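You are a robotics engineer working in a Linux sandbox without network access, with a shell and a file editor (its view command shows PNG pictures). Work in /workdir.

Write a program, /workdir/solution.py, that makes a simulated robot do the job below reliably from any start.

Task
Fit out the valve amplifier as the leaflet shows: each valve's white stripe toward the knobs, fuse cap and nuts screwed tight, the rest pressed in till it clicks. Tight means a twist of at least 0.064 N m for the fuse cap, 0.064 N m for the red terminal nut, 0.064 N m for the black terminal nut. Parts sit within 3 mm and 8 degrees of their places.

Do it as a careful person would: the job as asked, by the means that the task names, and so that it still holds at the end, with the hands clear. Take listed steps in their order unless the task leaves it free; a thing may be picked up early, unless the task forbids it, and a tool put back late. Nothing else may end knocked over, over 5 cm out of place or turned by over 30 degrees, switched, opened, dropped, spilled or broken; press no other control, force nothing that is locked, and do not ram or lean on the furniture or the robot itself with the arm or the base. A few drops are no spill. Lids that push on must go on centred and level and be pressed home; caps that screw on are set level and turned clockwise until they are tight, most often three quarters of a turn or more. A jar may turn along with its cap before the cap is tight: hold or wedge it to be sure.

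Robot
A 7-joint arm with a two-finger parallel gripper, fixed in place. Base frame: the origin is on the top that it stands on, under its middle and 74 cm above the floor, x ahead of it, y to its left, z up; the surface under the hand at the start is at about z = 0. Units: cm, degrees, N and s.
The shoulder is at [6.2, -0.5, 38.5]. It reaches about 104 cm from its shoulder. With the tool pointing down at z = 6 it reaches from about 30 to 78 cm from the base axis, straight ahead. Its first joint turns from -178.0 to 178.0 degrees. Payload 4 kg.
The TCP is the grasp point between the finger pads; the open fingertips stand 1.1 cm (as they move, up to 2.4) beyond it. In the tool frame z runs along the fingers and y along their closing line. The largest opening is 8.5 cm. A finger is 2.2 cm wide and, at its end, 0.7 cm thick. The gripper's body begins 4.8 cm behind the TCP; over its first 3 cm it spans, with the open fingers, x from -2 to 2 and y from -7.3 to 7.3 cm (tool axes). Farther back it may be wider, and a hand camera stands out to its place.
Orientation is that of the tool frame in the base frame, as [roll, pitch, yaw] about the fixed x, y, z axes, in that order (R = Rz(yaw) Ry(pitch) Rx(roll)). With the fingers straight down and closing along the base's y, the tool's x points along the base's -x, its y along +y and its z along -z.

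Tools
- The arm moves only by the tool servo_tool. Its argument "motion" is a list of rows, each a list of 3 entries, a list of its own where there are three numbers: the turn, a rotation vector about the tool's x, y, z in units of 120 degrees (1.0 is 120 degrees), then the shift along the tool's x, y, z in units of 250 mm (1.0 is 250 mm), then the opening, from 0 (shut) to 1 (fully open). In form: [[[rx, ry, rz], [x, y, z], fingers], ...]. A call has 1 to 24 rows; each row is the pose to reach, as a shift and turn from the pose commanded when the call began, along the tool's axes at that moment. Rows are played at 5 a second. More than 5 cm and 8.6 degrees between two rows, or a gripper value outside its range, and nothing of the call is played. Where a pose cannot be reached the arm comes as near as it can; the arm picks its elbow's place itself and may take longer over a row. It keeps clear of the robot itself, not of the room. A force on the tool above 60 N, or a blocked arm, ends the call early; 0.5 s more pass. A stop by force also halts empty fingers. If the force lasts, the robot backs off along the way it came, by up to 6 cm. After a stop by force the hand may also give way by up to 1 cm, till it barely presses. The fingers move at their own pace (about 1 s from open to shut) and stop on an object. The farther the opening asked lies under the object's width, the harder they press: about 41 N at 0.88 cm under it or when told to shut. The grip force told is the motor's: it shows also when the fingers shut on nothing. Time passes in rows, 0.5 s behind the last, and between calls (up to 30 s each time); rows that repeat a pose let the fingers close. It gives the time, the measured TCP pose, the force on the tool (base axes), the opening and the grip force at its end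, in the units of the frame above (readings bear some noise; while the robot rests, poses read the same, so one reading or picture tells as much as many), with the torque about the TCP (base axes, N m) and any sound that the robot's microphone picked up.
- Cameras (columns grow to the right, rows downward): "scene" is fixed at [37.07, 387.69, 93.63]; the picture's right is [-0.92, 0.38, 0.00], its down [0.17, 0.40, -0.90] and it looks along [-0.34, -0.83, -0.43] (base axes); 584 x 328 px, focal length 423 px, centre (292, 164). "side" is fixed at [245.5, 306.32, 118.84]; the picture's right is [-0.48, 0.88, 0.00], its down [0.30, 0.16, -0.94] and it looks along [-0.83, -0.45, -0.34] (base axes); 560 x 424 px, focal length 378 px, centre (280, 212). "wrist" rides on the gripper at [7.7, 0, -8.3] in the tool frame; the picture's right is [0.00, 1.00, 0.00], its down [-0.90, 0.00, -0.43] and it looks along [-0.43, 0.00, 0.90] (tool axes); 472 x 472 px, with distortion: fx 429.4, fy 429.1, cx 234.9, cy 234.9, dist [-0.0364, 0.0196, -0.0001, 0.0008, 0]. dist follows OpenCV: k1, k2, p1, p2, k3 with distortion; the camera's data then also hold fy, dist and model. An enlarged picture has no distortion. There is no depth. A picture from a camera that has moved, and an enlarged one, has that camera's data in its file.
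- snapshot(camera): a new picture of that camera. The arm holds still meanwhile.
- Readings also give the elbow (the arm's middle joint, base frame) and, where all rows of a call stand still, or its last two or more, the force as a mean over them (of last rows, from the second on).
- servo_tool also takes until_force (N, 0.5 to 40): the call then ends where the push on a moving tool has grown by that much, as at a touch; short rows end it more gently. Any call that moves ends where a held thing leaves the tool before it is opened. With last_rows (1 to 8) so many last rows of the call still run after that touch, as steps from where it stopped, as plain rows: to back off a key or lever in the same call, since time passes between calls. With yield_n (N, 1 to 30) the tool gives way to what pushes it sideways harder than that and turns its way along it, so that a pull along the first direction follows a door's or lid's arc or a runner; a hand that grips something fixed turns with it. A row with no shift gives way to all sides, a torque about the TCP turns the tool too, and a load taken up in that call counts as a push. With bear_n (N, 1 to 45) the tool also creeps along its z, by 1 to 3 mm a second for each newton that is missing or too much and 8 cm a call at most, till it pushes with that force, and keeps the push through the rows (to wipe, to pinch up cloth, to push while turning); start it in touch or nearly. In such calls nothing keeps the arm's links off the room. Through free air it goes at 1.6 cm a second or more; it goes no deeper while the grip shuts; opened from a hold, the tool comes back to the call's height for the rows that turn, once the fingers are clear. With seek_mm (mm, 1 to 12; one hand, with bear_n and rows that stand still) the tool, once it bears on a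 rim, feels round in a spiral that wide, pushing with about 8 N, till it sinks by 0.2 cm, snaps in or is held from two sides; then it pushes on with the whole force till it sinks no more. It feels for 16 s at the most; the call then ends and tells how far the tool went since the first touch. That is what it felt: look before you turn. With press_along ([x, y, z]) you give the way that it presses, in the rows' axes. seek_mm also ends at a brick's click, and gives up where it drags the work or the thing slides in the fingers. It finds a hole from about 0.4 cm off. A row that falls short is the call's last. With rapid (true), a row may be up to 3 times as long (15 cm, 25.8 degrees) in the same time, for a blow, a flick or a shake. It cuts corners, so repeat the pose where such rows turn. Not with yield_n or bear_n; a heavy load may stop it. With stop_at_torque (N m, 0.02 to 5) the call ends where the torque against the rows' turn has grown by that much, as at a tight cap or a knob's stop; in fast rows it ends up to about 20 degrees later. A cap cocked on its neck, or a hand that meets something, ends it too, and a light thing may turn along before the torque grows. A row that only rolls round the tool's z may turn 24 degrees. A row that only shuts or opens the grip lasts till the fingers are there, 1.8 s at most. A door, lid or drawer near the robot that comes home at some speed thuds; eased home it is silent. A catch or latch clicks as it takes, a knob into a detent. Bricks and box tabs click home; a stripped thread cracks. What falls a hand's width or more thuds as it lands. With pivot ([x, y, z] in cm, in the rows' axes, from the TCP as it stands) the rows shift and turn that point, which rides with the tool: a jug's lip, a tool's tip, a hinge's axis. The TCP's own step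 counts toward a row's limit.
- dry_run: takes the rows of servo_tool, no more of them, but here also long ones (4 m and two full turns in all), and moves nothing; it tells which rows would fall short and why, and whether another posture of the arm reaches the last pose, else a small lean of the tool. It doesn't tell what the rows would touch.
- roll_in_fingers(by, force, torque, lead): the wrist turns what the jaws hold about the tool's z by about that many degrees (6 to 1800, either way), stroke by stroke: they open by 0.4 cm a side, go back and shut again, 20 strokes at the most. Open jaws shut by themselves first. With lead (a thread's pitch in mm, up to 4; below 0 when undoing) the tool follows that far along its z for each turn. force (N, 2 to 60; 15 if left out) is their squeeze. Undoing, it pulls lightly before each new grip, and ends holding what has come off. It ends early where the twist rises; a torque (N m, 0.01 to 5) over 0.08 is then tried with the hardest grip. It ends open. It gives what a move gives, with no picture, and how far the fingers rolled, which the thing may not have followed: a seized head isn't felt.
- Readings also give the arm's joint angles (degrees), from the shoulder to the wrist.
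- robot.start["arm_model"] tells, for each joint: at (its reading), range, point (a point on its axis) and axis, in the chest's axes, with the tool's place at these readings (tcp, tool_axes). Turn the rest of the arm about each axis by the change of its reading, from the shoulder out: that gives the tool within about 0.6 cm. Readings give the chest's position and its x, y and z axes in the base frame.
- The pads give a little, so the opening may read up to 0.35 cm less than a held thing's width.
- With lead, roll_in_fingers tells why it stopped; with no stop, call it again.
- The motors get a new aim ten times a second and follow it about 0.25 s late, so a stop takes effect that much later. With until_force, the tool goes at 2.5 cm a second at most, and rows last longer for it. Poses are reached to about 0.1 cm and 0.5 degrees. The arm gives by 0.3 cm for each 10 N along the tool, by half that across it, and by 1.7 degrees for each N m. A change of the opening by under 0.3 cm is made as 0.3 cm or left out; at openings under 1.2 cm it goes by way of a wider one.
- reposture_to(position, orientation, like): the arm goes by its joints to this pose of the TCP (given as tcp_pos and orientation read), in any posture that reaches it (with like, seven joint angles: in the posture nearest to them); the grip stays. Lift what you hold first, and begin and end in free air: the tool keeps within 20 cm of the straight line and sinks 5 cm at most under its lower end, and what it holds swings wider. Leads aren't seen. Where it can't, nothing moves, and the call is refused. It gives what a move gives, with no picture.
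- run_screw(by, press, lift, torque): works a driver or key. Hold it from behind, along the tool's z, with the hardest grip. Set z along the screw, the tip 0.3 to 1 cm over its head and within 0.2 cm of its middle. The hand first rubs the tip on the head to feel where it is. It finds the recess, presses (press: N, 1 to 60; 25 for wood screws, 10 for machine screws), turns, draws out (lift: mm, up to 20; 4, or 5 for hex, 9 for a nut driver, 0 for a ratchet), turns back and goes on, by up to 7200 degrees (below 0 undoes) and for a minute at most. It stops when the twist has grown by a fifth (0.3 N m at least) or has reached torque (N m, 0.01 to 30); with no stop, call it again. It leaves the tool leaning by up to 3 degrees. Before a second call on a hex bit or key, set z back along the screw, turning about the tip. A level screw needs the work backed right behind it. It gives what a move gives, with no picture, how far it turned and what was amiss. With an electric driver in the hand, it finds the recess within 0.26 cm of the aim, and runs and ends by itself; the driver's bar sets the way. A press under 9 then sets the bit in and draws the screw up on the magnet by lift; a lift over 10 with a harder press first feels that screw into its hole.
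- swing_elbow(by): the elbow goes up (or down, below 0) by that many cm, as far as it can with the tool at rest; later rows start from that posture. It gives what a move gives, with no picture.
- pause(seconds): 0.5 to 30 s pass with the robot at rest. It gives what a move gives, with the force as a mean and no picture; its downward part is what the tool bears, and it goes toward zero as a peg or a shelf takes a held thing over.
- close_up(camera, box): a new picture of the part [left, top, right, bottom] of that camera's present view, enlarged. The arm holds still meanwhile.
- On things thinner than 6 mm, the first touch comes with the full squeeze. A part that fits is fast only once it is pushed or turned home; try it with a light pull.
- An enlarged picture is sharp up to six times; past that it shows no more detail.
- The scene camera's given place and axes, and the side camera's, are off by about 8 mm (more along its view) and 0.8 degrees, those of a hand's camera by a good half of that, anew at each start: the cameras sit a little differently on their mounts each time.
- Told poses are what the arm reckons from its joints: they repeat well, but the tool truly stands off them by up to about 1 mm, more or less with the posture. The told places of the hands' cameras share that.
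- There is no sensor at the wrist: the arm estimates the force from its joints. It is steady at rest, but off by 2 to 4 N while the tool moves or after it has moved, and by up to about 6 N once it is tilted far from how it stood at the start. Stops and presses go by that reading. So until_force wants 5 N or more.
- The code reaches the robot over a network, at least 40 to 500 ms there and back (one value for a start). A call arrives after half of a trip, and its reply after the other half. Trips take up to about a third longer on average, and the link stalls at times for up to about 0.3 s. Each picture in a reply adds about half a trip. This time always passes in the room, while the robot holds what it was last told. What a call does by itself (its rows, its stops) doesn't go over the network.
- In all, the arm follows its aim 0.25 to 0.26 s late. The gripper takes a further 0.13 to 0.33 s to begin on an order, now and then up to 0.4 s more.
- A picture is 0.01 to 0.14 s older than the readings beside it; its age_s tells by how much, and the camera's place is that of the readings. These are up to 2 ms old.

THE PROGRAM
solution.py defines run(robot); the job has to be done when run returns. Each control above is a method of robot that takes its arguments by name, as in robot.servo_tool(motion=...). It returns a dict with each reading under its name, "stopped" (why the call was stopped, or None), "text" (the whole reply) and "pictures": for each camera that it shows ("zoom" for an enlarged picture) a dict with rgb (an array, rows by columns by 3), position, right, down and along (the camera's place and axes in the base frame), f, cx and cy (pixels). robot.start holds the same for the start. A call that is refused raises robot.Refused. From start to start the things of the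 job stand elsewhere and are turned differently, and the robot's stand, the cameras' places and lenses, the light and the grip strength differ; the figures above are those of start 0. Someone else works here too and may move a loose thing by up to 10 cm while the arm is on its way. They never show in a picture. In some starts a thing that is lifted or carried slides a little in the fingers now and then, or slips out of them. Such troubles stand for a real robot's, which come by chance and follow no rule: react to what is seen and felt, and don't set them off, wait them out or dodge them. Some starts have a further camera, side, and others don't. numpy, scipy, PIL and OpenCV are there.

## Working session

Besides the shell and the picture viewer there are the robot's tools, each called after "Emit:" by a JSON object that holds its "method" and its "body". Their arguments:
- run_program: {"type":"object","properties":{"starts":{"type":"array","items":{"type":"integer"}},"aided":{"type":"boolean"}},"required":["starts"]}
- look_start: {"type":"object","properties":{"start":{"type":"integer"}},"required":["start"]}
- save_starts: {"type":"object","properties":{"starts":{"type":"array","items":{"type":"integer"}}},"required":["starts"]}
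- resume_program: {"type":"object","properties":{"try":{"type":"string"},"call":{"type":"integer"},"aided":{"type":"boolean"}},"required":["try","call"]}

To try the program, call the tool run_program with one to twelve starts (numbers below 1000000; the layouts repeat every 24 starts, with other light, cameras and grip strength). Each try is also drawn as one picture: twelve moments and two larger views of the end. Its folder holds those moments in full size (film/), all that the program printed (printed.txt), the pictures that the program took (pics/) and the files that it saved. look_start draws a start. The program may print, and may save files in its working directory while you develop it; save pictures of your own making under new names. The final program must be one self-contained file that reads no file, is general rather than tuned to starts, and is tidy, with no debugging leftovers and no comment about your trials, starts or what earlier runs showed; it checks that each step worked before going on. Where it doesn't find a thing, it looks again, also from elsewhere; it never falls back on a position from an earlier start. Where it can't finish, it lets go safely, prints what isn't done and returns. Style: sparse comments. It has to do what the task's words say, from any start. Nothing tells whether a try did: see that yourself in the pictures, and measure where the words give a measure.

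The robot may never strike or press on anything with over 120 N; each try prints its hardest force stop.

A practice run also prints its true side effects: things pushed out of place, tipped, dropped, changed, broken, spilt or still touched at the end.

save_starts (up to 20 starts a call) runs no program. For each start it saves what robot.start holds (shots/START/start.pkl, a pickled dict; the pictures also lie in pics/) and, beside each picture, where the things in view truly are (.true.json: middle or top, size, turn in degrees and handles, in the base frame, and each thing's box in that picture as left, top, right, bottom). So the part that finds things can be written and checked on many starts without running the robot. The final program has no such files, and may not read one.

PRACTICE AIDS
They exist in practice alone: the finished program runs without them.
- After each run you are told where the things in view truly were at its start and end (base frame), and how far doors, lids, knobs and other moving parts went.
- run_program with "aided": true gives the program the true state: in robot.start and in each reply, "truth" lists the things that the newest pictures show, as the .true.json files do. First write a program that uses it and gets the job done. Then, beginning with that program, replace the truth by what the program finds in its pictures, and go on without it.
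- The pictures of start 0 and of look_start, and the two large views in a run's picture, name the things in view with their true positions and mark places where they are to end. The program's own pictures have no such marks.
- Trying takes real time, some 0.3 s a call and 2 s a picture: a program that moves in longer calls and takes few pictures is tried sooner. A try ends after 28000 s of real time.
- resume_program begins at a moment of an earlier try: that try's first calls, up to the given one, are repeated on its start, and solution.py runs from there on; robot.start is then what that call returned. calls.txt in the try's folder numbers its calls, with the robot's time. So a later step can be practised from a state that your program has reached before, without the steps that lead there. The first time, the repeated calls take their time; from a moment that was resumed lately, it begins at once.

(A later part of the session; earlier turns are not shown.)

```bash
cd /workdir && cat src/00_head.py src/10_geom.py src/20_model.py src/22_kinds.py
```

```text
"""Fits out the valve amplifier. Lengths are in cm, angles in degrees, poses are 4x4 matrices."""
from collections import namedtuple
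from contextlib import suppress
from functools import cache, cached_property
from itertools import islice, product

import cv2
import numpy as np
from scipy.ndimage import distance_transform_edt, map_coordinates
from scipy.optimize import least_squares
from scipy.spatial.transform import Rotation

EX, EY, EZ = np.eye(3)


class Trouble(Exception):
    """A step went wrong; the caller looks again and retries."""


class Blocked(Trouble):
    """There is no way to make a move."""


class Shifted(Trouble):
    """The amplifier isn't where it was."""


class Missing(Trouble):
    """A thing is nowhere to be seen."""
# ---------------------------------------------------------------- geometry

def norm(v):
    return np.linalg.norm(v, axis=-1)


def unit(v):
    return v / np.maximum(norm(v), 1e-9)[..., None]


def wrap(a):
    return (a + 180) % 360 - 180


def pinch(gap, reach):
    """A cost that grows from 0 to 1 as a gap shrinks from reach to nothing."""
    return np.maximum(1 - gap / reach, 0) ** 2


def heading(v):
    return np.degrees(np.arctan2(v[..., 1], v[..., 0]))


def angle(a, b):
    return np.degrees(np.arccos(np.clip((unit(a) * unit(b)).sum(-1), -1, 1)))


def rot(axis, deg):
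    x, y, z = axis
    K = np.array([[0, -z, y], [z, 0, -x], [-y, x, 0]])
    t = np.radians(np.asarray(deg, float))[..., None, None]
    return np.eye(3) + np.sin(t) * K + (1 - np.cos(t)) * (K @ K)


def frame(p=(0, 0, 0), R=np.eye(3)):
    p = np.asarray(p, float)
    T = np.zeros(np.broadcast_shapes(p.shape[:-1], R.shape[:-2]) + (4, 4))
    T[..., :3, :3], T[..., :3, 3], T[..., 3, 3] = R, p, 1
    return T


def turn(axis, deg):
    return frame(R=rot(axis, deg))


def twist(x):
    return frame(x[:3], Rotation.from_rotvec(x[3:6], degrees=True).as_matrix())


def rotvec(R):
    return Rotation.from_matrix(R).as_rotvec(degrees=True)


def euler(R):
    roll = heading(R[2, :0:-1])
    rest = R @ rot(EX, -roll)
    return [float(a) for a in (roll, heading(rest[2, ::-2] * [1, -1]), wrap(heading(rest[:, 1]) - 90))]


inv = np.linalg.inv


def apply(T, P):
    P = np.asarray(P, float)
    if P.ndim == 1:
        return T[..., :3, :3] @ P + T[..., :3, 3]
    return P @ np.swapaxes(T[..., :3, :3], -1, -2) + T[..., None, :3, 3]


def spaced(a, b, step):
    return np.linspace(a, b, int(np.ceil(np.linalg.norm(np.subtract(b, a)) / step)) + 1)


def lattice(xs, ys, z=0.):
    return np.stack(np.broadcast_arrays(*np.meshgrid(xs, ys), z), -1).astype(float)


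def circle(r, z, n):
    t = np.arange(n) * 2 * np.pi / n
    return np.stack([r * np.cos(t), r * np.sin(t), np.full(n, float(z))], 1)


class Round:
    """A solid of revolution, as (z, r) from the bottom up; rims are the circles that show as edges."""

    def __init__(self, profile, colour=None, rims=None, at=(0, 0), sides=True):
        self.z, self.r = np.array(profile, float).T
        self.colour, self.at, self.sides = colour, np.array([*at, 0.]), sides
        self.rims = [profile[0], profile[-1]] if rims is None else rims
        self.centre = self.at + EZ * (self.z[0] + self.z[-1]) / 2
        self.extent = np.array([self.r.max(), self.r.max(), (self.z[-1] - self.z[0]) / 2])

    def distance(self, P):
        z = P[..., 2]
        a = np.hypot(P[..., 0] - self.at[0], P[..., 1] - self.at[1]) - np.interp(z, self.z, self.r)
        b = np.maximum(self.z[0] - z, z - self.z[-1])
        return np.minimum(np.maximum(a, b), 0) + np.hypot(np.maximum(a, 0), np.maximum(b, 0))

    def skin(self, step):
        """Surface points with their normals and areas."""
        line = np.array([(self.z[0], 0), *zip(self.z, self.r), (self.z[-1], 0)])
        P, N, A = [], [], []
        for a, b in zip(line, line[1:]):
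            cuts = spaced(a, b, step)
            dz, dr = unit(b - a)
            for z, r in (cuts[1:] + cuts[:-1]) / 2:
                n = max(3, int(2 * np.pi * r / step))
                P.append(circle(r, z, n))
                N.append(circle(dz, -dr, n))
                A.append(np.full(n, 2 * np.pi * r / n * norm(b - a) / (len(cuts) - 1)))
        return np.vstack(P) + self.at, np.vstack(N), np.hstack(A)

    def hull(self, step):
        z = np.union1d(spaced(self.z[0], self.z[-1], step), [self.z[self.r.argmax()]])
        return np.vstack([circle(r, h, max(6, int(2 * np.pi * r / step) // 4 * 4 + 4))
                          for h, r in zip(z, np.interp(z, self.z, self.r))]) + self.at

    def edges(self, eye, step):
        """Points and tangents of the rims and of the outline seen from eye."""
        P, D = [np.zeros((0, 3))], [np.zeros((0, 3))]
        for z, r in self.rims:
            ring = circle(r, z, max(8, int(2 * np.pi * r / step)))
            P.append(ring)
            D.append(unit(np.cross(EZ, ring)))
        eye = eye - self.at
        for k in range(len(self.z) - 1 if self.sides else 0):
            dz, dr = self.z[k + 1] - self.z[k], self.r[k + 1] - self.r[k]
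            c = (self.r[k] + dr / dz * (eye[2] - self.z[k])) / max(norm(eye[:2]), 1e-6)
            if abs(c) < 1 and dz > step:
                for side in (-1, 1):
                    out = rot(EZ, heading(eye) + side * np.degrees(np.arccos(c)))[:, 0]
                    cuts = spaced(out * self.r[k] + EZ * self.z[k], out * self.r[k + 1] + EZ * self.z[k + 1], step)
                    P.append((cuts[1:] + cuts[:-1]) / 2)
                    D.append(unit(np.diff(cuts, axis=0)))
        return np.vstack(P) + self.at, np.vstack(D)


class Block:
    """A box between two corners, in the frame T; its edges are rounded by bevel."""

    def __init__(self, low, high, colour=None, T=np.eye(4), bevel=0.):
        self.half = np.abs(np.subtract(high, low)) / 2
        self.T = T @ frame(np.add(low, high) / 2)
        self.colour, self.bevel = colour, bevel
        self.centre, self.extent = self.T[:3, 3], np.abs(self.T[:3, :3]) @ self.half

    def distance(self, P):
        d = np.abs((P - self.centre) @ self.T[:3, :3]) - self.half + self.bevel
        return np.minimum(d.max(-1), 0) + norm(np.maximum(d, 0)) - self.bevel

    def _grid(self, axes):
        return np.stack(np.meshgrid(*axes, indexing="ij"), -1).reshape(-1, 3)

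    def skin(self, step):
        cuts = [spaced(-h, h, step) for h in self.half]
        P, N, A = [], [], []
        for k in range(3):
            for side in (-1, 1):
                face = self._grid([[side * self.half[k]] if j == k else (c[1:] + c[:-1]) / 2
                                   for j, c in enumerate(cuts)])
                P.append(face)
                N.append(np.tile(side * self.T[:3, k], (len(face), 1)))
                A.append(np.full(len(face), 4 * self.half.prod() / self.half[k] / len(face)))
        return apply(self.T, np.vstack(P)), np.vstack(N), np.hstack(A)

    def hull(self, step):
        P = self._grid([spaced(-h, h, step) for h in self.half])
        return apply(self.T, P[(np.abs(P) > self.half - 1e-6).any(1)])

    def hit(self, eye, rays):
        """How many times each ray's length it is from eye to the box."""
        eye, rays = apply(inv(self.T), eye), rays @ self.T[:3, :3] + 1e-9
        a, b = (-self.half - eye) / rays, (self.half - eye) / rays
        near, far = np.minimum(a, b).max(-1), np.maximum(a, b).min(-1)
        return np.where((near < far) & (near > 0), near, np.inf)

    def edges(self, eye, step):
        eye = apply(inv(self.T), eye)
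        core = self.half - self.bevel
        P, D = [], []
        for k, along in enumerate(np.eye(3)):
            for corner in self._grid([[0] if j == k else [-1, 1] for j in range(3)]):
                facing = ((eye - corner * self.half) * corner > 0).sum()
                out = unit(np.cross(along, eye - corner * core)) if facing == 1 else unit(corner)
                cuts = spaced(-core[k], core[k], step)
                mid = (cuts[1:] + cuts[:-1])[:, None] / 2
                P.append(corner * core + out * np.sign(out @ corner) * self.bevel + mid * along)
                D.append(np.tile(self.T[:3, k], (len(mid), 1)))
        return apply(self.T, np.vstack(P)), np.vstack(D)


def within(P, centre, extent):
    """The indices of the points that are inside a box."""
    k = np.nonzero(np.abs(P[:, 2] - centre[2]) < extent[2])[0]
    for j in (0, 1):
        k = k[np.abs(P[k, j] - centre[j]) < extent[j]]
    return k


class Body:
    """Solids that move as one."""

    def __init__(self, solids, pose=np.eye(4)):
        self.solids, self.pose = solids, pose
        corners = np.array([s.centre + side * s.extent for s in solids for side in (-1, 1)] or [EZ])
        self.centre, self.extent = (corners.max(0) + corners.min(0)) / 2, np.ptp(corners, axis=0) / 2

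    def distance(self, P, reach=3.):
        """How far the points are from the body; anything beyond reach reads as reach."""
        flat = P.reshape(-1, 3)
        d = np.full(len(flat), reach, float)
        close = within(flat, apply(self.pose, self.centre), np.abs(self.pose[:3, :3]) @ self.extent + reach)
        if len(close):
            L = apply(inv(self.pose), flat[close])
            for s in self.solids:
                near = within(L, s.centre, s.extent + reach)
                if len(near):
                    d[close[near]] = np.minimum(d[close[near]], s.distance(L[near]))
        return d.reshape(P.shape[:-1])


def hidden(P, eye, bodies):
    """Which of the points are out of sight from eye."""
    way = np.r_[np.arange(.15, 2, .15), np.arange(2, norm(eye - P).max(), .5)]
    rays = P[:, None] + np.minimum(way, norm(eye - P)[:, None] - 2)[..., None] * unit(eye - P)[:, None]
    lost = np.zeros(len(P), bool)
    for body in bodies:
        if not lost.all():
            opaque = Body([s for s in body.solids if s.colour != "glass"], body.pose)
            lost[~lost] = opaque.distance(rays[~lost], .1).min(1) < -.035
    return lost


# ---------------------------------------------------------------- the hand, the amplifier and its parts

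OPEN = 8.5


def tip(opening):
    """How far the fingertips stand beyond the TCP."""
    return np.sqrt(5.71 ** 2 - (opening / 2 - .49) ** 2) - 3.25


def bar(a, b, half, wide):
    """A link of a finger between two points (y, z)."""
    along = np.subtract(b, a)
    return Block((-wide, -.6 * half, -half), (wide, norm(along) + .6 * half, half), T=frame((0, *a), rot(EX, heading(along))))


@cache
def finger_solids(opening):
    """The two pads, then the links behind them."""
    y, z = opening / 2, tip(opening)
    crank = (3.06, -8.4) + 3.21 * rot(EZ, 30 - np.degrees(np.arcsin((y - .49) / 5.71)))[:2, 0]
    links = [((y + .85, z - 2.4), (y + 2.55, z - 5.1), .55, 1.35), ((y + 2.55, z - 5.1), crank, .55, 1.35),
             (crank, (3.06, -8.4), .65, 1.35), ((y + .75, z - 4.45), (1.32, -7.8), .55, 1.95)]
    return [Block((-1.1, side * y, z), (1.1, side * (y + .78), z - 3.75)) for side in (-1, 1)] + [
        bar(np.multiply(a, (side, 1)), np.multiply(b, (side, 1)), *size) for a, b, *size in links for side in (-1, 1)]


WRIST = [Block((-2, -3.8, -10.5), (2, 3.8, -6)), Round([(-28, 4), (-10, 4), (-7.8, 3.6)]),
         Block((-5.6, -2, -12.5), (-3, 2, -8.5)), Block((3.5, -1.3, -12), (9.7, 1.3, -7.8)),
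         Block((3, -4.6, -16.5), (7.7, 4.6, -13.5))]


@cache
def hand_balls(opening):
    """Points on the hand, and the room that each of them needs."""
    fingers = finger_solids(opening)
    shells = [(s.hull(.6), .1) for s in fingers[:2]] + [(s.hull(1.2), .2) for s in fingers[2:]]
    shells += [(s.hull(2), .5) for s in WRIST]
    P = np.vstack([p for p, _ in shells])
    outside = Body(fingers + WRIST).distance(P) > -.1
    return P[outside], np.hstack([np.full(len(p), r) for p, r in shells])[outside]


# The robot's plate, foot and column, and the mast with its head.
STAND = Body([Block((-9.2, -13.2, 6.8), (12.2, 22.2, 10.2)), Round([(0, 11.2), (3.5, 11.2), (7, 10.3)]),
              Round([(10, 5), (44, 5.5)], at=(6, 0)), Round([(10, 4.5), (12, 4.5), (12.1, 3), (90, 3)], at=(-6, 17.5)),
              Block((-8, 12, 82), (2, 23, 90))])

# The amplifier's frame has x to the right and y toward the back; the knobs are at -y.
DECK, FRONT = 5.6, -6.8
SOCKETS = [(6.6 * k, -.4) for k in range(-2, 3)]
RINGS, CORES = [(-4, 6.2), (4, 6.2)], [(-12.5, 6.2), (12.5, 6.2)]
HOLES = np.array([(x + side * dx, y + dy, 7) for x, y in SOCKETS for side in (-1, 1)
                  for dx, dy in ((.557, .586), (.595, -.572))])


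def post(x, *steps):
    return [Round([(DECK, r), (z, r)], at=(x, FRONT), rims=[(z, r)]) for z, r in steps]


CHASSIS = [Block((-17, -10, 0), (17, 10, DECK), bevel=.1),
           *[Block((x - 2.45, y - 2.65, 5), (x + 2.45, y + 2.65, 10.6), bevel=.15) for x, y in CORES],
           *[Round([(DECK, 1.75), (7, 1.75)], at=at) for at in SOCKETS],
           *[Round([(DECK, 2.15), (6.9, 2.15)], at=at, rims=[(DECK, 2.15), (6.9, 2.15), (6.9, 1.8)]) for at in RINGS],
           *post(-14, (7.1, .85), (7.8, .6)), *post(-9.2, (5.9, .9), (6.7, .5)),
           *post(-3.3, (6.95, .3)), *post(3, (6.95, .3)),
           *post(9, (6.1, .875), (7.2, .275)), *post(13.8, (6.1, .875), (7.2, .275))]
*PITS, FUSE_PIT = np.array([(x, y, 0) for x in (-6.8, 0, 6.8) for y in (3.6, -3.6)])
HOLDER = [Block((-9.3, -6.1, 0), (9.3, 6.1, 1.6)),
          *[Round([(1, 1.03), (1.6, 1.03)], at=at[:2], rims=[(1.6, 1.03)], sides=False) for at in PITS]]
SLOPE = frame((0, -9.65, .2), rot(EX, 54))
LEAFLET = [Block((-21, 0, -.2), (21, 32.5, 0), T=SLOPE), Block((-21, 0, -14), (21, 32.5, -.2), T=SLOPE)]
# Brightness, red over green and green over blue, as logarithms beside the bench's wood:
# means and spreads, in full light and, where that differs, in shadow or on an upright side.
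SHADES = {"red": [((-.7, .76, -.22), (.35, .17, .08)), ((-1.2, .8, -.03), (.3, .14, .11))],
          "blue": [((-.45, -.52, -.77), (.4, .14, .13))],
          "green": [((0, -.88, .24), (.35, .2, .15))],
          "brown": [((-.65, .14, -.26), (.25, .09, .055)), ((-.65, .24, -.28), (.2, .06, .05)), ((-1.25, .32, -.06), (.35, .08, .11))],
          "grey": [((-.35, -.2, -.34), (.13, .045, .05)), ((-.96, -.12, -.26), (.22, .045, .06))],
          "black": [((-.85, -.16, -.28), (.22, .06, .07)), ((-1.35, -.03, -.12), (.2, .07, .1))],
          "silver": [((.3, -.19, -.31), (.33, .045, .055))],
          "glass": [((-.12, -.17, -.27), (.25, .045, .06))],
          "dark": [((-1.5, -.13, -.3), (.5, .07, .08)), ((-1.1, -.02, -.03), (.35, .06, .09))],
          "deck": [((.45, -.12, -.15), (.4, .035, .04))],
          "wood": [((-.1, .01, .01), (.4, .04, .045))]}
COLOURS = list(SHADES)


class Skin:
    """The painted outside of some solids, as points. Shiny sides mirror the bench."""

    def __init__(self, solids, step, shiny=False):
        patches = [(*s.skin(step), s.colour) for s in solids if s.colour]
        P, N, A = (np.concatenate([patch[k] for patch in patches]) for k in range(3))
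        paint = np.hstack([[COLOURS.index(patch[3])] * len(patch[0]) for patch in patches])
        bare = Body(solids).distance(P + .005 * N) > 0
        self.points, self.normals, self.paint, self.shiny = P[bare], N[bare], paint[bare], shiny
        self.area, self.middle = A[bare].sum(), P.mean(0)
        self.weights = A[bare]


class Kind:
    """A sort of part. Its frame has z up its axis from the bottom; a valve's stripe is at -y.

    holds are the heights on the axis to grip it at, the best first; home is the height of its bottom when it is
    fitted, and entry the height at which it can first touch its seat. thread is the length and the pitch of its
    thread. Lying down, its top is raised by lean. If its bottom is hollow, mouth tells at which shares of its
    width it shows the hollow and the rim round that, and how much darker the hollow is at least.
    """

    def __init__(self, name, solids, holds, home, entry, thread=None, keyed=False, shiny=False, lean=0, paint=None, mouth=None):
        self.name, self.solids, self.holds, self.home, self.entry = name, solids, holds, home, entry
        self.thread, self.keyed, self.lean, self.round = thread, keyed, lean, isinstance(solids[0], Round)
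        self.mouth, self.hull = mouth, np.vstack([s.hull(.8) for s in solids])
        self.height, self.radius = self.hull[:, 2].max(), norm(self.hull[:, :2]).max()
        self.colours = sorted({s.colour for s in paint or solids} - {None})
        self.skin = Skin(paint or solids, np.clip(self.radius / 3, .2, .9), shiny)
        self.spins = np.arange(0, 360, 18 if keyed else 15 if self.round else 180)

    def rest(self, tilt):
        """Its pose on a level top: upright (0), lying with its top toward x (90) or upside down (180)."""
        T = turn(EY, tilt - self.lean * (tilt == 90)) @ frame(-self.solids[0].centre)
        return frame(-EZ * apply(T, self.hull)[:, 2].min()) @ T

    def width(self, height, spin):
        if self.round:
            return 2 * max(np.interp(height, s.z, s.r, 0, 0) for s in self.solids)
        return 2 * self.solids[0].half[0 if spin else 1]


def valve(name, colour, base, lean, glass):
    solids = [Round([(1.2, base), (3.6, base)], colour), Round(glass, "glass", rims=[]),
              Round([(0, .95), (1.2, .95)], rims=[], sides=False)]
    (top, _), widest = glass[-1], glass[1][1]
    inside = [Round([(3.6, base), (3.7, base)]), Round([(4.6, .45 * widest), (.55 * top + 2.7, .45 * widest)], "glass"),
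              Round([(top - .7, .65 * widest), (top - .2, .5 * widest)], "silver")]
    return Kind(name, solids, [(glass[1][0] + glass[2][0]) / 2, 2.4], 5.95, 7, keyed=True, lean=lean, paint=solids[:1] + inside)


def knob(name, r, disc, top):
    return Kind(name, [Round([(0, r), (top - .13, r)], "brown"), Round([(1.6, disc), (top, disc)], "silver", [(top, disc)])],
                [1], 5.9, 6.95, mouth=(.09, .5, .45))


def domed(name, colour, r, rim, top, home, entry, thread=None):
    solids = [Round([(0, r), (rim, r), (top, .4 * r)], colour, [(0, r), (rim, r)])]
    return Kind(name, solids, [rim * .6], home, entry, thread, mouth=(.14, .82, .45))


COVER = Kind("transformer cover", [Block((-2.8, -3, 0), (2.8, 3, 5.8), "brown", bevel=.2)], [3.8, 4.6, 2.6], DECK, 10.6,
             shiny=True, mouth=(.6, .955, .85))
CAPACITOR = Kind("capacitor", [Round([(0, 1.75), (6.2, 1.75)], "blue"), Round([(4.7, 1.76), (5.1, 1.76)], "silver"),
                               Round([(6.1, 1.55), (6.21, 1.55)], "silver", rims=[])], [4, 3, 5], DECK, 6.9)
FUSE = Kind("fuse", [Round([(0, .3), (3.2, .3)], "silver")], [2.75, 1.6], 5.8, 7.8)
CAP = domed("fuse cap", "grey", 1.1, 2.165, 2.3, 7.15, 9, (.45, .15))
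RED = domed("red terminal nut", "red", .945, 1.55, 1.7, 5.97, 7.2, (.73, .08))
BLACK = domed("black terminal nut", "black", .945, 1.55, 1.7, 5.97, 7.2, (.73, .08))
LENS = domed("lamp lens", "green", .9, 1.07, 1.5, 6.05, 6.7)
VOLUME, TONE = knob("large knob", 1.69, 1.106, 1.83), knob("small knob", 1.19, .786, 1.79)
SMALL = valve("small valve", "red", 1.45, -1, [(3.6, 1.35), (5.4, 1.42), (6.2, 1.42), (7.7, 1.2), (8.3, .6), (8.4, .2)])
MEDIUM = valve("medium valve", "blue", 1.55, 2, [(3.6, 1.45), (5.9, 1.87), (7, 1.87), (9.1, 1.57), (9.8, .9), (10, .3)])
LARGE = valve("large valve", "brown", 1.65, 4.5,
              [(3.6, 1.55), (6.9, 2.22), (8.2, 2.22), (10.7, 1.85), (11.5, 1.05), (11.7, .3)])
CAN = [Round([(0, 2.05), (9.8, 2.05)], "silver"), Round([(9.7, 1.2), (9.81, 1.2)], "dark"), Round([(-.01, 1.8), (.1, 1.8)], "dark")]
SHIELD = Kind("valve shield", CAN[:1], [7.2, 5, 8.5, 2.6], DECK, 14.4, shiny=True, paint=CAN, mouth=(.74, .95, .42))
LOOKALIKES = {CAP: BLACK, BLACK: CAP, VOLUME: TONE, TONE: VOLUME}

# The leaflet's order.
STEPS = [(COVER, CORES[0]), (COVER, CORES[1]), (CAPACITOR, RINGS[0]), (CAPACITOR, RINGS[1]),
         (FUSE, (-14, FRONT)), (CAP, (-14, FRONT)), (RED, (9, FRONT)), (BLACK, (13.8, FRONT)),
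         (LENS, (-9.2, FRONT)), (VOLUME, (-3.3, FRONT)), (TONE, (3, FRONT)),
         (SMALL, SOCKETS[0]), (SMALL, SOCKETS[4]), (SHIELD, SOCKETS[0]), (SHIELD, SOCKETS[4]),
         (MEDIUM, SOCKETS[2]), (LARGE, SOCKETS[1]), (LARGE, SOCKETS[3])]
KINDS = list(dict.fromkeys(kind for kind, _ in STEPS))


class Part(Body):
    """A part where it was last seen.

    keyed tells that a valve's turn about its axis is known, seat where it has been put, and fast that it holds there.
    """

    def __init__(self, kind, pose, score=0.):
        super().__init__(kind.solids, pose)
        self.kind, self.score = kind, score
        self.keyed = self.checked = self.fast = False
        self.seat = self.grasp = self.width = self.imprint = None

    @property
    def middle(self):
        return apply(self.pose, EZ * self.kind.height / 2)

    @property
    def tilt(self):
        return angle(self.pose[:3, 2], EZ)

    @property
    def lying(self):
        return 45 < self.tilt < 135

    @property
    def bottom(self):
        return apply(self.pose, self.kind.hull)[:, 2].min()

    def levelled(self):
        """Its nearest pose in which it could rest on a level top, at the same middle."""
        up = self.pose[2, :3]
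        if self.kind.round and self.lying:
            level = unit(up * [1, 1, 0]) + EZ * np.tan(np.radians(self.kind.lean))
        else:
            level = np.sign(up) * (np.abs(up) == np.abs(up).max())
        R = self.pose[:3, :3] @ Rotation.align_vectors([up], [level])[0].as_matrix()
        return frame(self.middle, R) @ frame(-EZ * self.kind.height / 2)
```

```bash
cd /workdir && cat src/30_view.py src/40_arm.py
```

```text
# ---------------------------------------------------------------- pictures

class View:
    """One undistorted picture of the wrist camera, with the tool's pose and opening at that moment."""

    def __init__(self, picture, tool, opening, camera, mount):
        self.rgb, self.f, self.middle = picture["rgb"], picture["f"], np.array([picture["cx"], picture["cy"]])
        self.tool, self.opening, self.told, self.mount = tool, opening, tool @ camera, mount

    @property
    def pose(self):
        return self.told @ twist(self.mount)

    @property
    def eye(self):
        return self.pose[:3, 3]

    def blurred(self, sigma):
        return cv2.GaussianBlur(np.float32(self.rgb), (0, 0), sigma)

    @cached_property
    def soft(self):
        return np.sqrt(self.blurred(.7) + 8)

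    def project(self, P, pose=None):
        L = apply(inv(self.pose if pose is None else pose), P)
        return L[..., :2] / np.maximum(L[..., 2:], .1) * self.f + self.middle

    def rays(self, uv):
        flat = (uv - self.middle) / self.f
        return np.concatenate([flat, np.ones_like(flat[..., :1])], -1) @ self.pose[:3, :3].T

    def onto(self, uv, z):
        d = self.rays(uv)
        return self.eye + d * ((z - self.eye[2]) / np.minimum(d[..., 2], -1e-3))[..., None]

    def holds(self, uv, margin=3):
        return ((uv > margin) & (uv < np.array(self.rgb.shape[1::-1]) - 1 - margin)).all(-1)

    def scale(self, P):
        return self.f / norm(P - self.eye)

    def sample(self, image, uv):
        flat = uv.reshape(-1, 2).astype(np.float32)
        rows = np.resize(flat, (len(flat) // 512 + 1, 512, 2))
        got = cv2.remap(image, rows, None, cv2.INTER_LINEAR, borderMode=cv2.BORDER_REPLICATE)
        return got.reshape(-1, *image.shape[2:])[:len(flat)].reshape(uv.shape[:-1] + image.shape[2:])

    def hand(self):
        return Body(finger_solids(self.opening), self.tool)

    def shades(self):
        r, g, b = np.moveaxis(np.log(self.blurred(.8) + 6), -1, 0)
        return np.stack([g, r - g, g - b], -1)

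    def weigh(self, wood):
        """Rates each pixel from -1 to 1 for each of the colours."""
        shades = self.shades() - wood
        plain = np.float32(norm(shades[..., 1:] / [.07, .1]) < 1) + np.float32(1e-4)
        small = cv2.resize(np.dstack([plain * shades[..., 0] * (plain > .5), plain]), None, fx=.125, fy=.125,
                           interpolation=cv2.INTER_AREA)
        small = cv2.GaussianBlur(small, (0, 0), 3 * self.f / self.eye[2] / 8)
        shades[..., 0] -= cv2.resize(small[..., 0] / small[..., 1], self.rgb.shape[1::-1])
        far = np.stack([np.min([(((shades - mean) / spread) ** 2).sum(-1) for mean, spread in np.float32(lights)], 0)
                        for lights in SHADES.values()], -1)
        h, w = self.depth.shape
        down = unit(self.rays(lattice(np.arange(w), np.arange(h))[..., :2]))[..., 2]
        on_deck = np.abs(self.eye[2] + self.depth * down - DECK) < .15
        rival = np.minimum(np.where(on_deck, far[..., -2], far[..., -1]), 12)[..., None]
        self.evidence = np.clip(np.dstack([rival - far[..., :-1], 12 - far[..., -1]]) / 8, -1, 1).astype(np.float16)
        # Before a wall, the leaflet or the robot, a colourless pixel proves nothing.
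        before = ((self.depth < 999) & ~on_deck)[..., None] & np.isin(COLOURS, ("grey", "black", "silver", "glass", "dark"))
        self.evidence[before] = np.minimum(self.evidence[before], 0)

    def silhouette(self, P, grow=0):
        mask = np.zeros(self.rgb.shape[:2], np.uint8)
        P = P[apply(inv(self.pose), P)[:, 2] > 1]
        if len(P) > 2:
            corners = cv2.convexHull(np.int32(self.project(P).round()))
            cv2.fillConvexPoly(mask, corners, 1)
            if grow:
                cv2.polylines(mask, [corners], True, 1, 2 * int(grow) + 1)
        return mask > 0

    def shut_out(self, bodies):
        """Notes how far the hand and the bodies are behind each pixel."""
        h, w = self.rgb.shape[:2]
        rays = unit(self.rays(lattice(np.arange(1.5, w, 4), np.arange(1.5, h, 4))[..., :2]))
        coarse = np.full(rays.shape[:2], 999.)
        for body in bodies:
            back = inv(body.pose)
            for s in body.solids:
                if isinstance(s, Block):
                    coarse = np.minimum(coarse, s.hit(apply(back, self.eye), rays @ back[:3, :3].T))
        self.depth = cv2.resize(np.float32(coarse), (w, h), interpolation=cv2.INTER_NEAREST)
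        for body in bodies:
            for s in body.solids:
                if isinstance(s, Round):
                    mask = self.silhouette(apply(body.pose, s.hull(1.5)), 1)
                    self.depth[mask] = np.minimum(self.depth[mask], norm(apply(body.pose, s.centre) - self.eye) - 1)
        for s in finger_solids(self.opening) + WRIST[:1]:
            self.depth[self.silhouette(apply(self.tool, s.hull(2)), self.f / 80)] = 0

    def read(self, P):
        """The row and column of each point, and whether it shows there."""
        uv = self.project(P)
        inside = self.holds(uv, 1)
        column, row = np.moveaxis(np.int32(uv * inside[..., None] + .5), -1, 0)
        return row, column, inside & (self.depth[row, column] > norm(P - self.eye) - .4)

    def steps_across(self, uv, normal, reach):
        """Offsets and heights of the three sharpest colour steps along each normal."""
        t = np.arange(-np.ceil(reach) - 2, np.ceil(reach) + 2.1, .5)
        aside = normal[:, ::-1] * [-1, 1]
        line = uv[:, None] + t[:, None] * normal[:, None]
        colour = sum(self.sample(self.soft, line + k * aside[:, None]) for k in (-2, -1, 0, 1, 2)) / 5
        change = colour[:, 4:] - colour[:, :-4]
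        g = norm(2 * change - change.mean(-1, keepdims=True))
        a, b, c = g[:, :-2], g[:, 1:-1], g[:, 2:]
        height = np.where((b > a) & (b >= c) & (b > .25), b, 0)
        place = t[3:-3] + .25 * (a - c) / np.minimum(a - 2 * b + c, -1e-6)
        best = np.argsort(-height, axis=1)[:, :3]
        return np.take_along_axis(place, best, 1), np.take_along_axis(height, best, 1)


def outline(view, solids, pose, others, step):
    """The visible edge points of the solids, in their own frame, with their places and normals in the picture."""
    eye = apply(inv(pose), view.eye)
    P, D = map(np.vstack, zip(*[s.edges(eye, step) for s in solids]))
    W = apply(pose, P)
    uv = view.project(W)
    seen = view.holds(uv)
    if seen.any():
        seen[seen] = ~hidden(W[seen], view.eye, [Body(solids, pose), view.hand(), *others])
    along = unit(view.project(apply(pose, P + .01 * D)) - uv)
    return P[seen], uv[seen], along[seen, ::-1] * [1, -1]


def fit_edges(solids, pose, views, pivot, loose, reach, others=(), step=.2):
    """Moves pose till the solids' edges lie on edges in the views.

    loose tells how far it may shift along and turn about the axes of the frame pivot.
    Gives the pose and the share of the visible edge that was met.
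    """
    x, loose = np.zeros(6), np.asarray(loose, float)
    own = inv(pivot) @ pose
    share = 0.
    for width in np.geomspace(reach, .06, 4):
        now, found = pivot @ twist(x) @ own, []
        for view in views:
            P, uv, normal = outline(view, solids, now, others, step)
            if len(P):
                px = view.scale(now[:3, 3])
                found.append((view, P, uv, normal, px, *view.steps_across(uv, normal, max(2, 1.5 * width * px))))
        if sum(len(f[1]) for f in found) < 8:
            return pose, 0.
        for tight in (1, .8, .65, .5):
            poses = pivot @ np.array([twist(x + d) for d in np.vstack([np.zeros(6), np.eye(6) * 1e-3])]) @ own
            H, g, met = np.diag(1 / loose ** 2), -x / loose ** 2, []
            for view, P, uv, normal, px, place, height in found:
                moved = ((view.project(apply(poses, P)) - uv) * normal).sum(-1) / px
                miss = place / px - moved[0][:, None]
                sigma = max(width * tight, .6 / px)
                w = np.minimum(height, 2.5) * np.exp(-.5 * (miss / sigma) ** 2)
                w /= w.sum(1, keepdims=True) + .3
                J = (moved[1:] - moved[0]) * 1e3
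                H += (J * w.sum(1)) @ J.T / (4 * sigma ** 2)
                g += J @ (w * miss).sum(1) / (4 * sigma ** 2)
                met.append(((np.abs(miss) < max(.05, 1 / px)) & (height > .4)).any(1))
            x = x + np.linalg.solve(H, g)
            share = np.hstack(met).mean()
    return pivot @ twist(x) @ own, share


# ---------------------------------------------------------------- the arm

def raised(T, height):
    return frame(np.multiply.outer(height, EZ)) @ T


def between(A, B, steps):
    """Poses in even steps from A (left out) to B, along a straight line."""
    D = inv(A) @ B
    way = np.r_[D[:3, 3], rotvec(D[:3, :3])]
    return [A @ twist(way * k / steps) for k in range(1, steps + 1)]


class Arm:
    def __init__(self, start):
        model = start["arm_model"]
        chest = frame(start["chest position"], np.array(start["chest axes"]).T)
        self.zero, (self.low, self.high) = np.array(model["at"]), np.array(model["range"]).T
        self.points, self.axes = apply(chest, model["point"]), unit(model["axis"] @ chest[:3, :3].T)
        self.tool = chest @ frame(model["tcp"], Rotation.from_matrix(np.array(model["tool_axes"]).T).as_matrix())
        self.shoulder = np.array([*self.points[0, :2], self.points[1, 2]])
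        self.lengths = norm(np.diff([*self.points[1::2], self.tool[:3, 3]], axis=0))

    def forward(self, q):
        """The tool's pose, and a point and the direction of each joint's axis."""
        R, t, points, axes = np.tile(np.eye(3), (len(q), 1, 1)), 0, [], []
        for point, axis, change in zip(self.points, self.axes, (q - self.zero).T):
            points.append(R @ point + t)
            axes.append(R @ axis)
            R = R @ rot(axis, change)
            t = points[-1] - R @ point
        return frame(t, R) @ self.tool, np.stack(points, 1), np.stack(axes, 1)

    def follow(self, q, T):
        """The postures that reach T from q with the least change, and whether they are within the limits."""
        for last in (False, False, False, True):
            now, points, axes = self.forward(q)
            D = T[..., :3, :3] @ np.swapaxes(now[:, :3, :3], 1, 2)
            miss = np.hstack([(T[..., :3, 3] - now[:, :3, 3]) / 30, (D - np.swapaxes(D, 1, 2))[:, [2, 0, 1], [1, 2, 0]] / 2])
            if last:
                return q, (norm(miss) < .005) & (self.slack(q) > 0)
            J = np.concatenate([np.cross(axes, now[:, None, :3, 3] - points) / 30, axes], 2)
            q = q + np.degrees(J @ np.linalg.solve(np.swapaxes(J, 1, 2) @ J + 5e-4 * np.eye(6), miss[..., None]))[..., 0]

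    def slack(self, q):
        return (np.minimum(q - self.low, self.high - q) - [8, 4, 8, 2, 8, 4, 8]).min(-1)

    def postures(self, T):
        """Postures for the tool poses T, with the index of the pose that each one reaches."""
        upper, fore, hand = self.lengths
        k, swivel = (a.ravel() for a in np.meshgrid(np.arange(len(T)), np.radians(np.arange(-60, 61, 15))))
        wrist = T[k, :3, 3] - hand * T[k, :3, 2] - self.shoulder
        c = np.clip((upper ** 2 + norm(wrist) ** 2 - fore ** 2) / (2 * upper * norm(wrist)), -1, 1)[:, None]
        out = unit(wrist)
        up = unit(EZ - out * out[:, 2:])
        a = c * out + np.sqrt(1 - c * c) * (np.cos(swivel)[:, None] * up + np.sin(swivel)[:, None] * np.cross(up, out))
        q1, q2 = heading(a), angle(a, EZ)
        M = rot(EZ, q1) @ rot(EY, q2)
        b = np.einsum("nji,nj->ni", M, wrist - upper * a)
        q3, q4 = -heading(b), angle(b, EZ)
        N = np.swapaxes(M @ rot(EZ, -q3) @ rot(EY, q4), 1, 2) @ T[k, :3, :3] @ np.diag([-1, -1, 1])
        q = np.stack([q1, q2, q3, q4, -heading(N[:, :, 2]), angle(N[:, :, 2], EZ), -heading(N[:, 2] * [-1, 1, 1])], 1)
        q = np.vstack([q, q * [1, -1, 1, 1, 1, 1, 1] + [180, 0, 180, 0, 0, 0, 0]])
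        q = wrap(np.vstack([q, q * [1, 1, 1, 1, 1, -1, 1] + [0, 0, 0, 0, 180, 0, 180]]))
        keep = (self.slack(q) > -2) & np.tile(np.abs(c[:, 0]) < 1, 4)
        k = np.tile(k, 4)[keep]
        q, good = self.follow(q[keep], T[k])
        return k[good], q[good]

    def strain(self, q):
        """Grows with a low elbow, with joints near their limits, and with a straight wrist, which swings the elbow."""
        _, points, _ = self.forward(q)
        out = unit(points[:, 5] - self.shoulder)
        elbow = points[:, 3] - self.shoulder
        swivel = angle(elbow - out * (elbow * out).sum(1)[:, None], EZ - out * out[:, 2:])
        return (swivel / 45) ** 2 + pinch(self.slack(q), 12) + 2.5 * pinch(np.abs(q[:, 5]), 25)

    def balls(self, q):
        """Balls that hold the links."""
        _, points, axes = self.forward(q)
        elbow, wrist = points[:, 3], points[:, 5]
        middles = [elbow + t * (end - elbow) for end, ts in ((wrist, (.2, .4, .6, .8)), (self.shoulder, (.2, .38, .56))) for t in ts]
        middles += [points[:, j] + side * 3.2 * axes[:, j] for j in (3, 5) for side in (-1, 1)]
        return np.stack(middles, 1), np.array([6.] * 7 + [7.] * 2 + [6.] * 2)


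class Driver:
    """Moves the robot about the world without touching it."""

    def __init__(self, robot, world):
        self.robot, self.world, self.arm = robot, world, Arm(robot.start)
        self.note(robot.start)
        self.asked, self.held, self.heard = self.opening, None, ""
        self.mount, self.dice, self.whim = np.zeros(6), np.random.default_rng(0), 0
        picture = robot.start["pictures"]["wrist"]
        axes = Rotation.from_matrix(np.array([picture["right"], picture["down"], picture["along"]]).T).as_matrix()
        self.camera = inv(self.tool) @ frame(picture["position"], axes)
        self.first = View(picture, self.tool, self.opening, self.camera, self.mount)

    def note(self, reply):
        self.tool = frame(reply["tcp_pos"], Rotation.from_euler("xyz", reply["orientation"], degrees=True).as_matrix())
        self.q, self.opening = np.array(reply["joint angles"], float), reply["opening"]
        self.force, self.torque = np.array(reply["contact_force"]), np.array(reply["ft_torque"])

    def call(self, control, **arguments):
        try:
            return getattr(self.robot, control)(**arguments)
        except self.robot.Refused as refusal:
            raise Blocked(str(refusal)) from None

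    def check(self, reply, feeling=False):
        self.note(reply)
        self.heard += str(reply.get("heard") or "")
        if self.held and (self.opening < self.asked + .25 < self.held.width or "left the tool" in str(reply["stopped"])):
            lost, self.held = self.held, None
            if lost.seat:
                self.world.parts.append(lost)
            else:
                self.world.tumbled.add(lost.kind)
                self.world.fallen = lost.kind, self.tool[:3, 3] * [1, 1, 0]
            raise Trouble(f"the {lost.kind.name} slipped out")
        if reply["stopped"] and not feeling and "was asked" not in reply["stopped"]:
            raise Trouble(reply["stopped"])
        return bool(reply["stopped"])

    def motion(self, poses, opening):
        return [[(rotvec(D[:3, :3]) / 120).tolist(), (D[:3, 3] / 25).tolist(), float(np.clip(opening / OPEN, 0, 1))]
                for D in inv(self.tool) @ np.array(poses)]

    def rows(self, poses, **options):
        """Plays poses as steps from the measured pose. Tells whether a stop that was asked for ended the call."""
        return self.check(self.call("servo_tool", motion=self.motion(poses, self.asked), **options), "seek_mm" in options)

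    def line(self, T, step=3.5, **options):
        D = inv(self.tool) @ T
        count = int(max(norm(D[:3, 3]) / step, norm(rotvec(D[:3, :3])) / 7)) + 1
        return self.rows(between(self.tool, T, min(count, 23)) + [T], **options)

    def settle(self, T):
        for _ in range(3):
            self.line(T)
            D = inv(self.tool) @ T
            if norm(D[:3, 3]) < .05 and norm(rotvec(D[:3, :3])) < .3:
                return

    def grip(self, opening):
        self.asked = opening
        self.rows([self.tool] * 2)

    def load(self, opening=None):
        """Points on the hand and on what it holds, and the room that they need."""
        P, margins = hand_balls(round(opening or self.opening, 1))
        held = apply(self.held.grasp, self.held.kind.hull) if self.held else P[:0]
        return np.vstack([P, held]), np.r_[margins, np.full(len(held), .3)]

    def arm_room(self, q):
        """The spare room round the links, up to 4 cm, in each of the postures."""
        middles, radii = self.arm.balls(q)
        return self.world.room(middles, radii + 2) + 2

    def room(self, q, opening=None):
        """The spare room round the arm, the hand and what it holds, in each of the postures."""
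        P, margins = self.load(opening)
        return np.minimum(self.arm_room(q), self.world.room(apply(self.arm.forward(q)[0], P), margins))

    def rise(self, clear):
        """Goes straight up, as far as the arm can, till all that is on the hand is above the height clear."""
        q, height = self.q[None], 0
        for step in np.arange(1, clear - apply(self.tool, self.load()[0])[:, 2].min() + 1):
            q, good = self.arm.follow(q, raised(self.tool, step))
            if step > 2 and not (good[0] and self.arm_room(q)[0] > -.5):
                break
            height = step
        if height:
            self.line(raised(self.tool, height))

    def routes(self, goal, free):
        """Ways to goal as lists of postures: straight, then over the top, then along two trees grown at random."""
        yield [self.q, goal]
        ends = np.array([self.q, goal])
        for height in (5, 10, 18):
            high, good = self.arm.follow(ends, raised(self.arm.forward(ends)[0], height / 2))
            high, good = self.arm.follow(high, raised(self.arm.forward(ends)[0], height))
            yield from ([self.q, *via, goal] for via in (high[:1], high[1:], high) if good.all())
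        trees = [[self.q]], [[goal]]
        for n in range(300):
            near, far = trees[n % 2], trees[1 - n % 2]
            path = near[self.dice.integers(len(near))]
            step = path[-1] + self.dice.normal(0, self.dice.uniform(4, 25), 7) + unit(far[0][0] - path[-1]) * 15
            if self.arm.slack(step) > 0 and free(path[-1], step):
                near.append(path + [step])
                other = min(far, key=lambda p: norm(p[-1] - step))
                if free(step, other[-1]):
                    yield (near[-1] + other[::-1])[::1 - n % 2 * 2]

    def route(self, goal):
        ends = np.array([self.q, goal])
        tight, floor = self.room(ends) - .3, min(20, self.arm.forward(ends)[0][:, 2, 3].min()) - 1.5
        if tight[1] < -.8:
            return None

        def free(a, b):
            q = spaced(a, b, 2.)
            need = np.minimum(1.5, (tight + .03 * norm(q[:, None] - ends)).min(1))
            return self.arm.forward(q)[0][:, 2, 3].min() > floor and all(
                (self.room(q[k::4]) > need[k::4]).all() for k in range(min(4, len(q))))

        for path in self.routes(goal, free):
            if all(map(free, path, path[1:])):
                for k in range(len(path) - 2, 0, -1):
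                    if len(path) > 4 and free(path[k - 1], path[k + 1]):
                        del path[k]
                return path[1:]

    def swing(self, goal):
        """Goes straight in joint space, in pieces that bend little. A short piece that is refused is played as rows."""
        stops, refusals = [goal], 0
        for _ in range(80):
            T = self.arm.forward(np.linspace(self.q, stops[-1], 15))[0]
            P, far = T[:, :3, 3], np.abs(stops[-1] - self.q).max()
            even = norm(P - np.linspace(P[0], P[-1], 15)).max() < 12 and P[:, 2].min() > min(P[0, 2], P[-1, 2]) - 3
            if far < .5 or even and self.reposture(T[-1], stops[-1]):
                stops.pop()
            elif far > 15:
                stops.append((self.q + stops[-1]) / 2)
            elif (refusals := refusals + 1) < 5 and "in reach" in self.call("dry_run", motion=self.motion(T[1:], self.asked))["text"]:
                self.rows(T[1:])
                stops.pop()
            else:
                break
            if not stops:
                return
        raise Blocked("the robot is in its own way")

    def reposture(self, T, q):
        try:
            reply = self.call("reposture_to", position=T[:3, 3].tolist(), orientation=euler(T[:3, :3]), like=q.tolist())
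        except Blocked:
            return False
        return not self.check(reply)

    def travel(self, goals):
        """Goes to the first of the postures that can be reached and gives its index."""
        for k, goal in enumerate(goals[:6]):
            with suppress(Blocked):
                if stops := self.route(goal):
                    for stop in stops:
                        self.swing(stop)
                    return k
        raise Blocked("no free way there")

    def effort(self, q):
        return self.arm.strain(q) + np.abs(q - self.q) @ [1, 1, 1, 1, .5, .7, .4] / 150

    def picture(self, point=None, span=None):
        """A picture of the whole view, or enlarged to span cm round point."""
        size = np.array(self.first.rgb.shape[1::-1])
        half, middle = size / 2, size / 2
        if point is not None:
            pose = self.tool @ self.camera
            half = np.clip(span / 2 * self.first.f / norm(point - pose[:3, 3]), size / 10, half)
            middle = np.clip(self.first.project(point, pose), half, size - half)
        reply = self.call("close_up", camera="wrist", box=[*(middle - half).tolist(), *(middle + half).tolist()])
        return View(reply["pictures"]["zoom"], self.tool, self.opening, self.camera, self.mount)

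    def aim(self, point, distance, ways, costs=0., rolled=False):
        """Puts the camera at that distance from point, in one of the ways (unit vectors), and gives the way taken."""
        if not self.held and self.asked < OPEN and self.room(self.q[None], OPEN)[0] > 0:
            self.grip(OPEN)
        right = unit(np.cross(ways, [1, .01, .01]))
        axes = np.stack([right, np.cross(right, ways), -ways], -1)
        eyes = frame(point + distance * ways, axes)[:, None] @ turn(EZ, np.arange(0, 360, 30))
        tools = eyes.reshape(-1, 4, 4) @ inv(self.camera)
        P, margins = self.load()
        roomy = np.nonzero(self.world.room(apply(tools, P[::9]), margins[::9]) > 1)[0]
        k, q = self.arm.postures(tools[roomy])
        k = roomy[k]
        cost = self.effort(q) + 3 * rolled * (angle(tools[k, :3, 1], self.tool[:3, 1]) < 70)
        k //= 12
        patch = np.vstack([point, point + circle(2, 0, 4)])
        blind = np.array([hidden(patch, point + distance * w, self.world.bodies(loose=False)) @ [20, 4, 4, 4, 4] for w in ways])
        order = np.argsort(cost + (costs + blind)[k])
        batches = (batch[self.room(q[batch]) > 1] for batch in np.array_split(order, len(order) // 24 + 1) if len(batch))
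        for free in islice(filter(len, batches), 3):
            with suppress(Blocked):
                return ways[k[free[self.travel(q[free])]]]
        raise Trouble("no place to look from")
```

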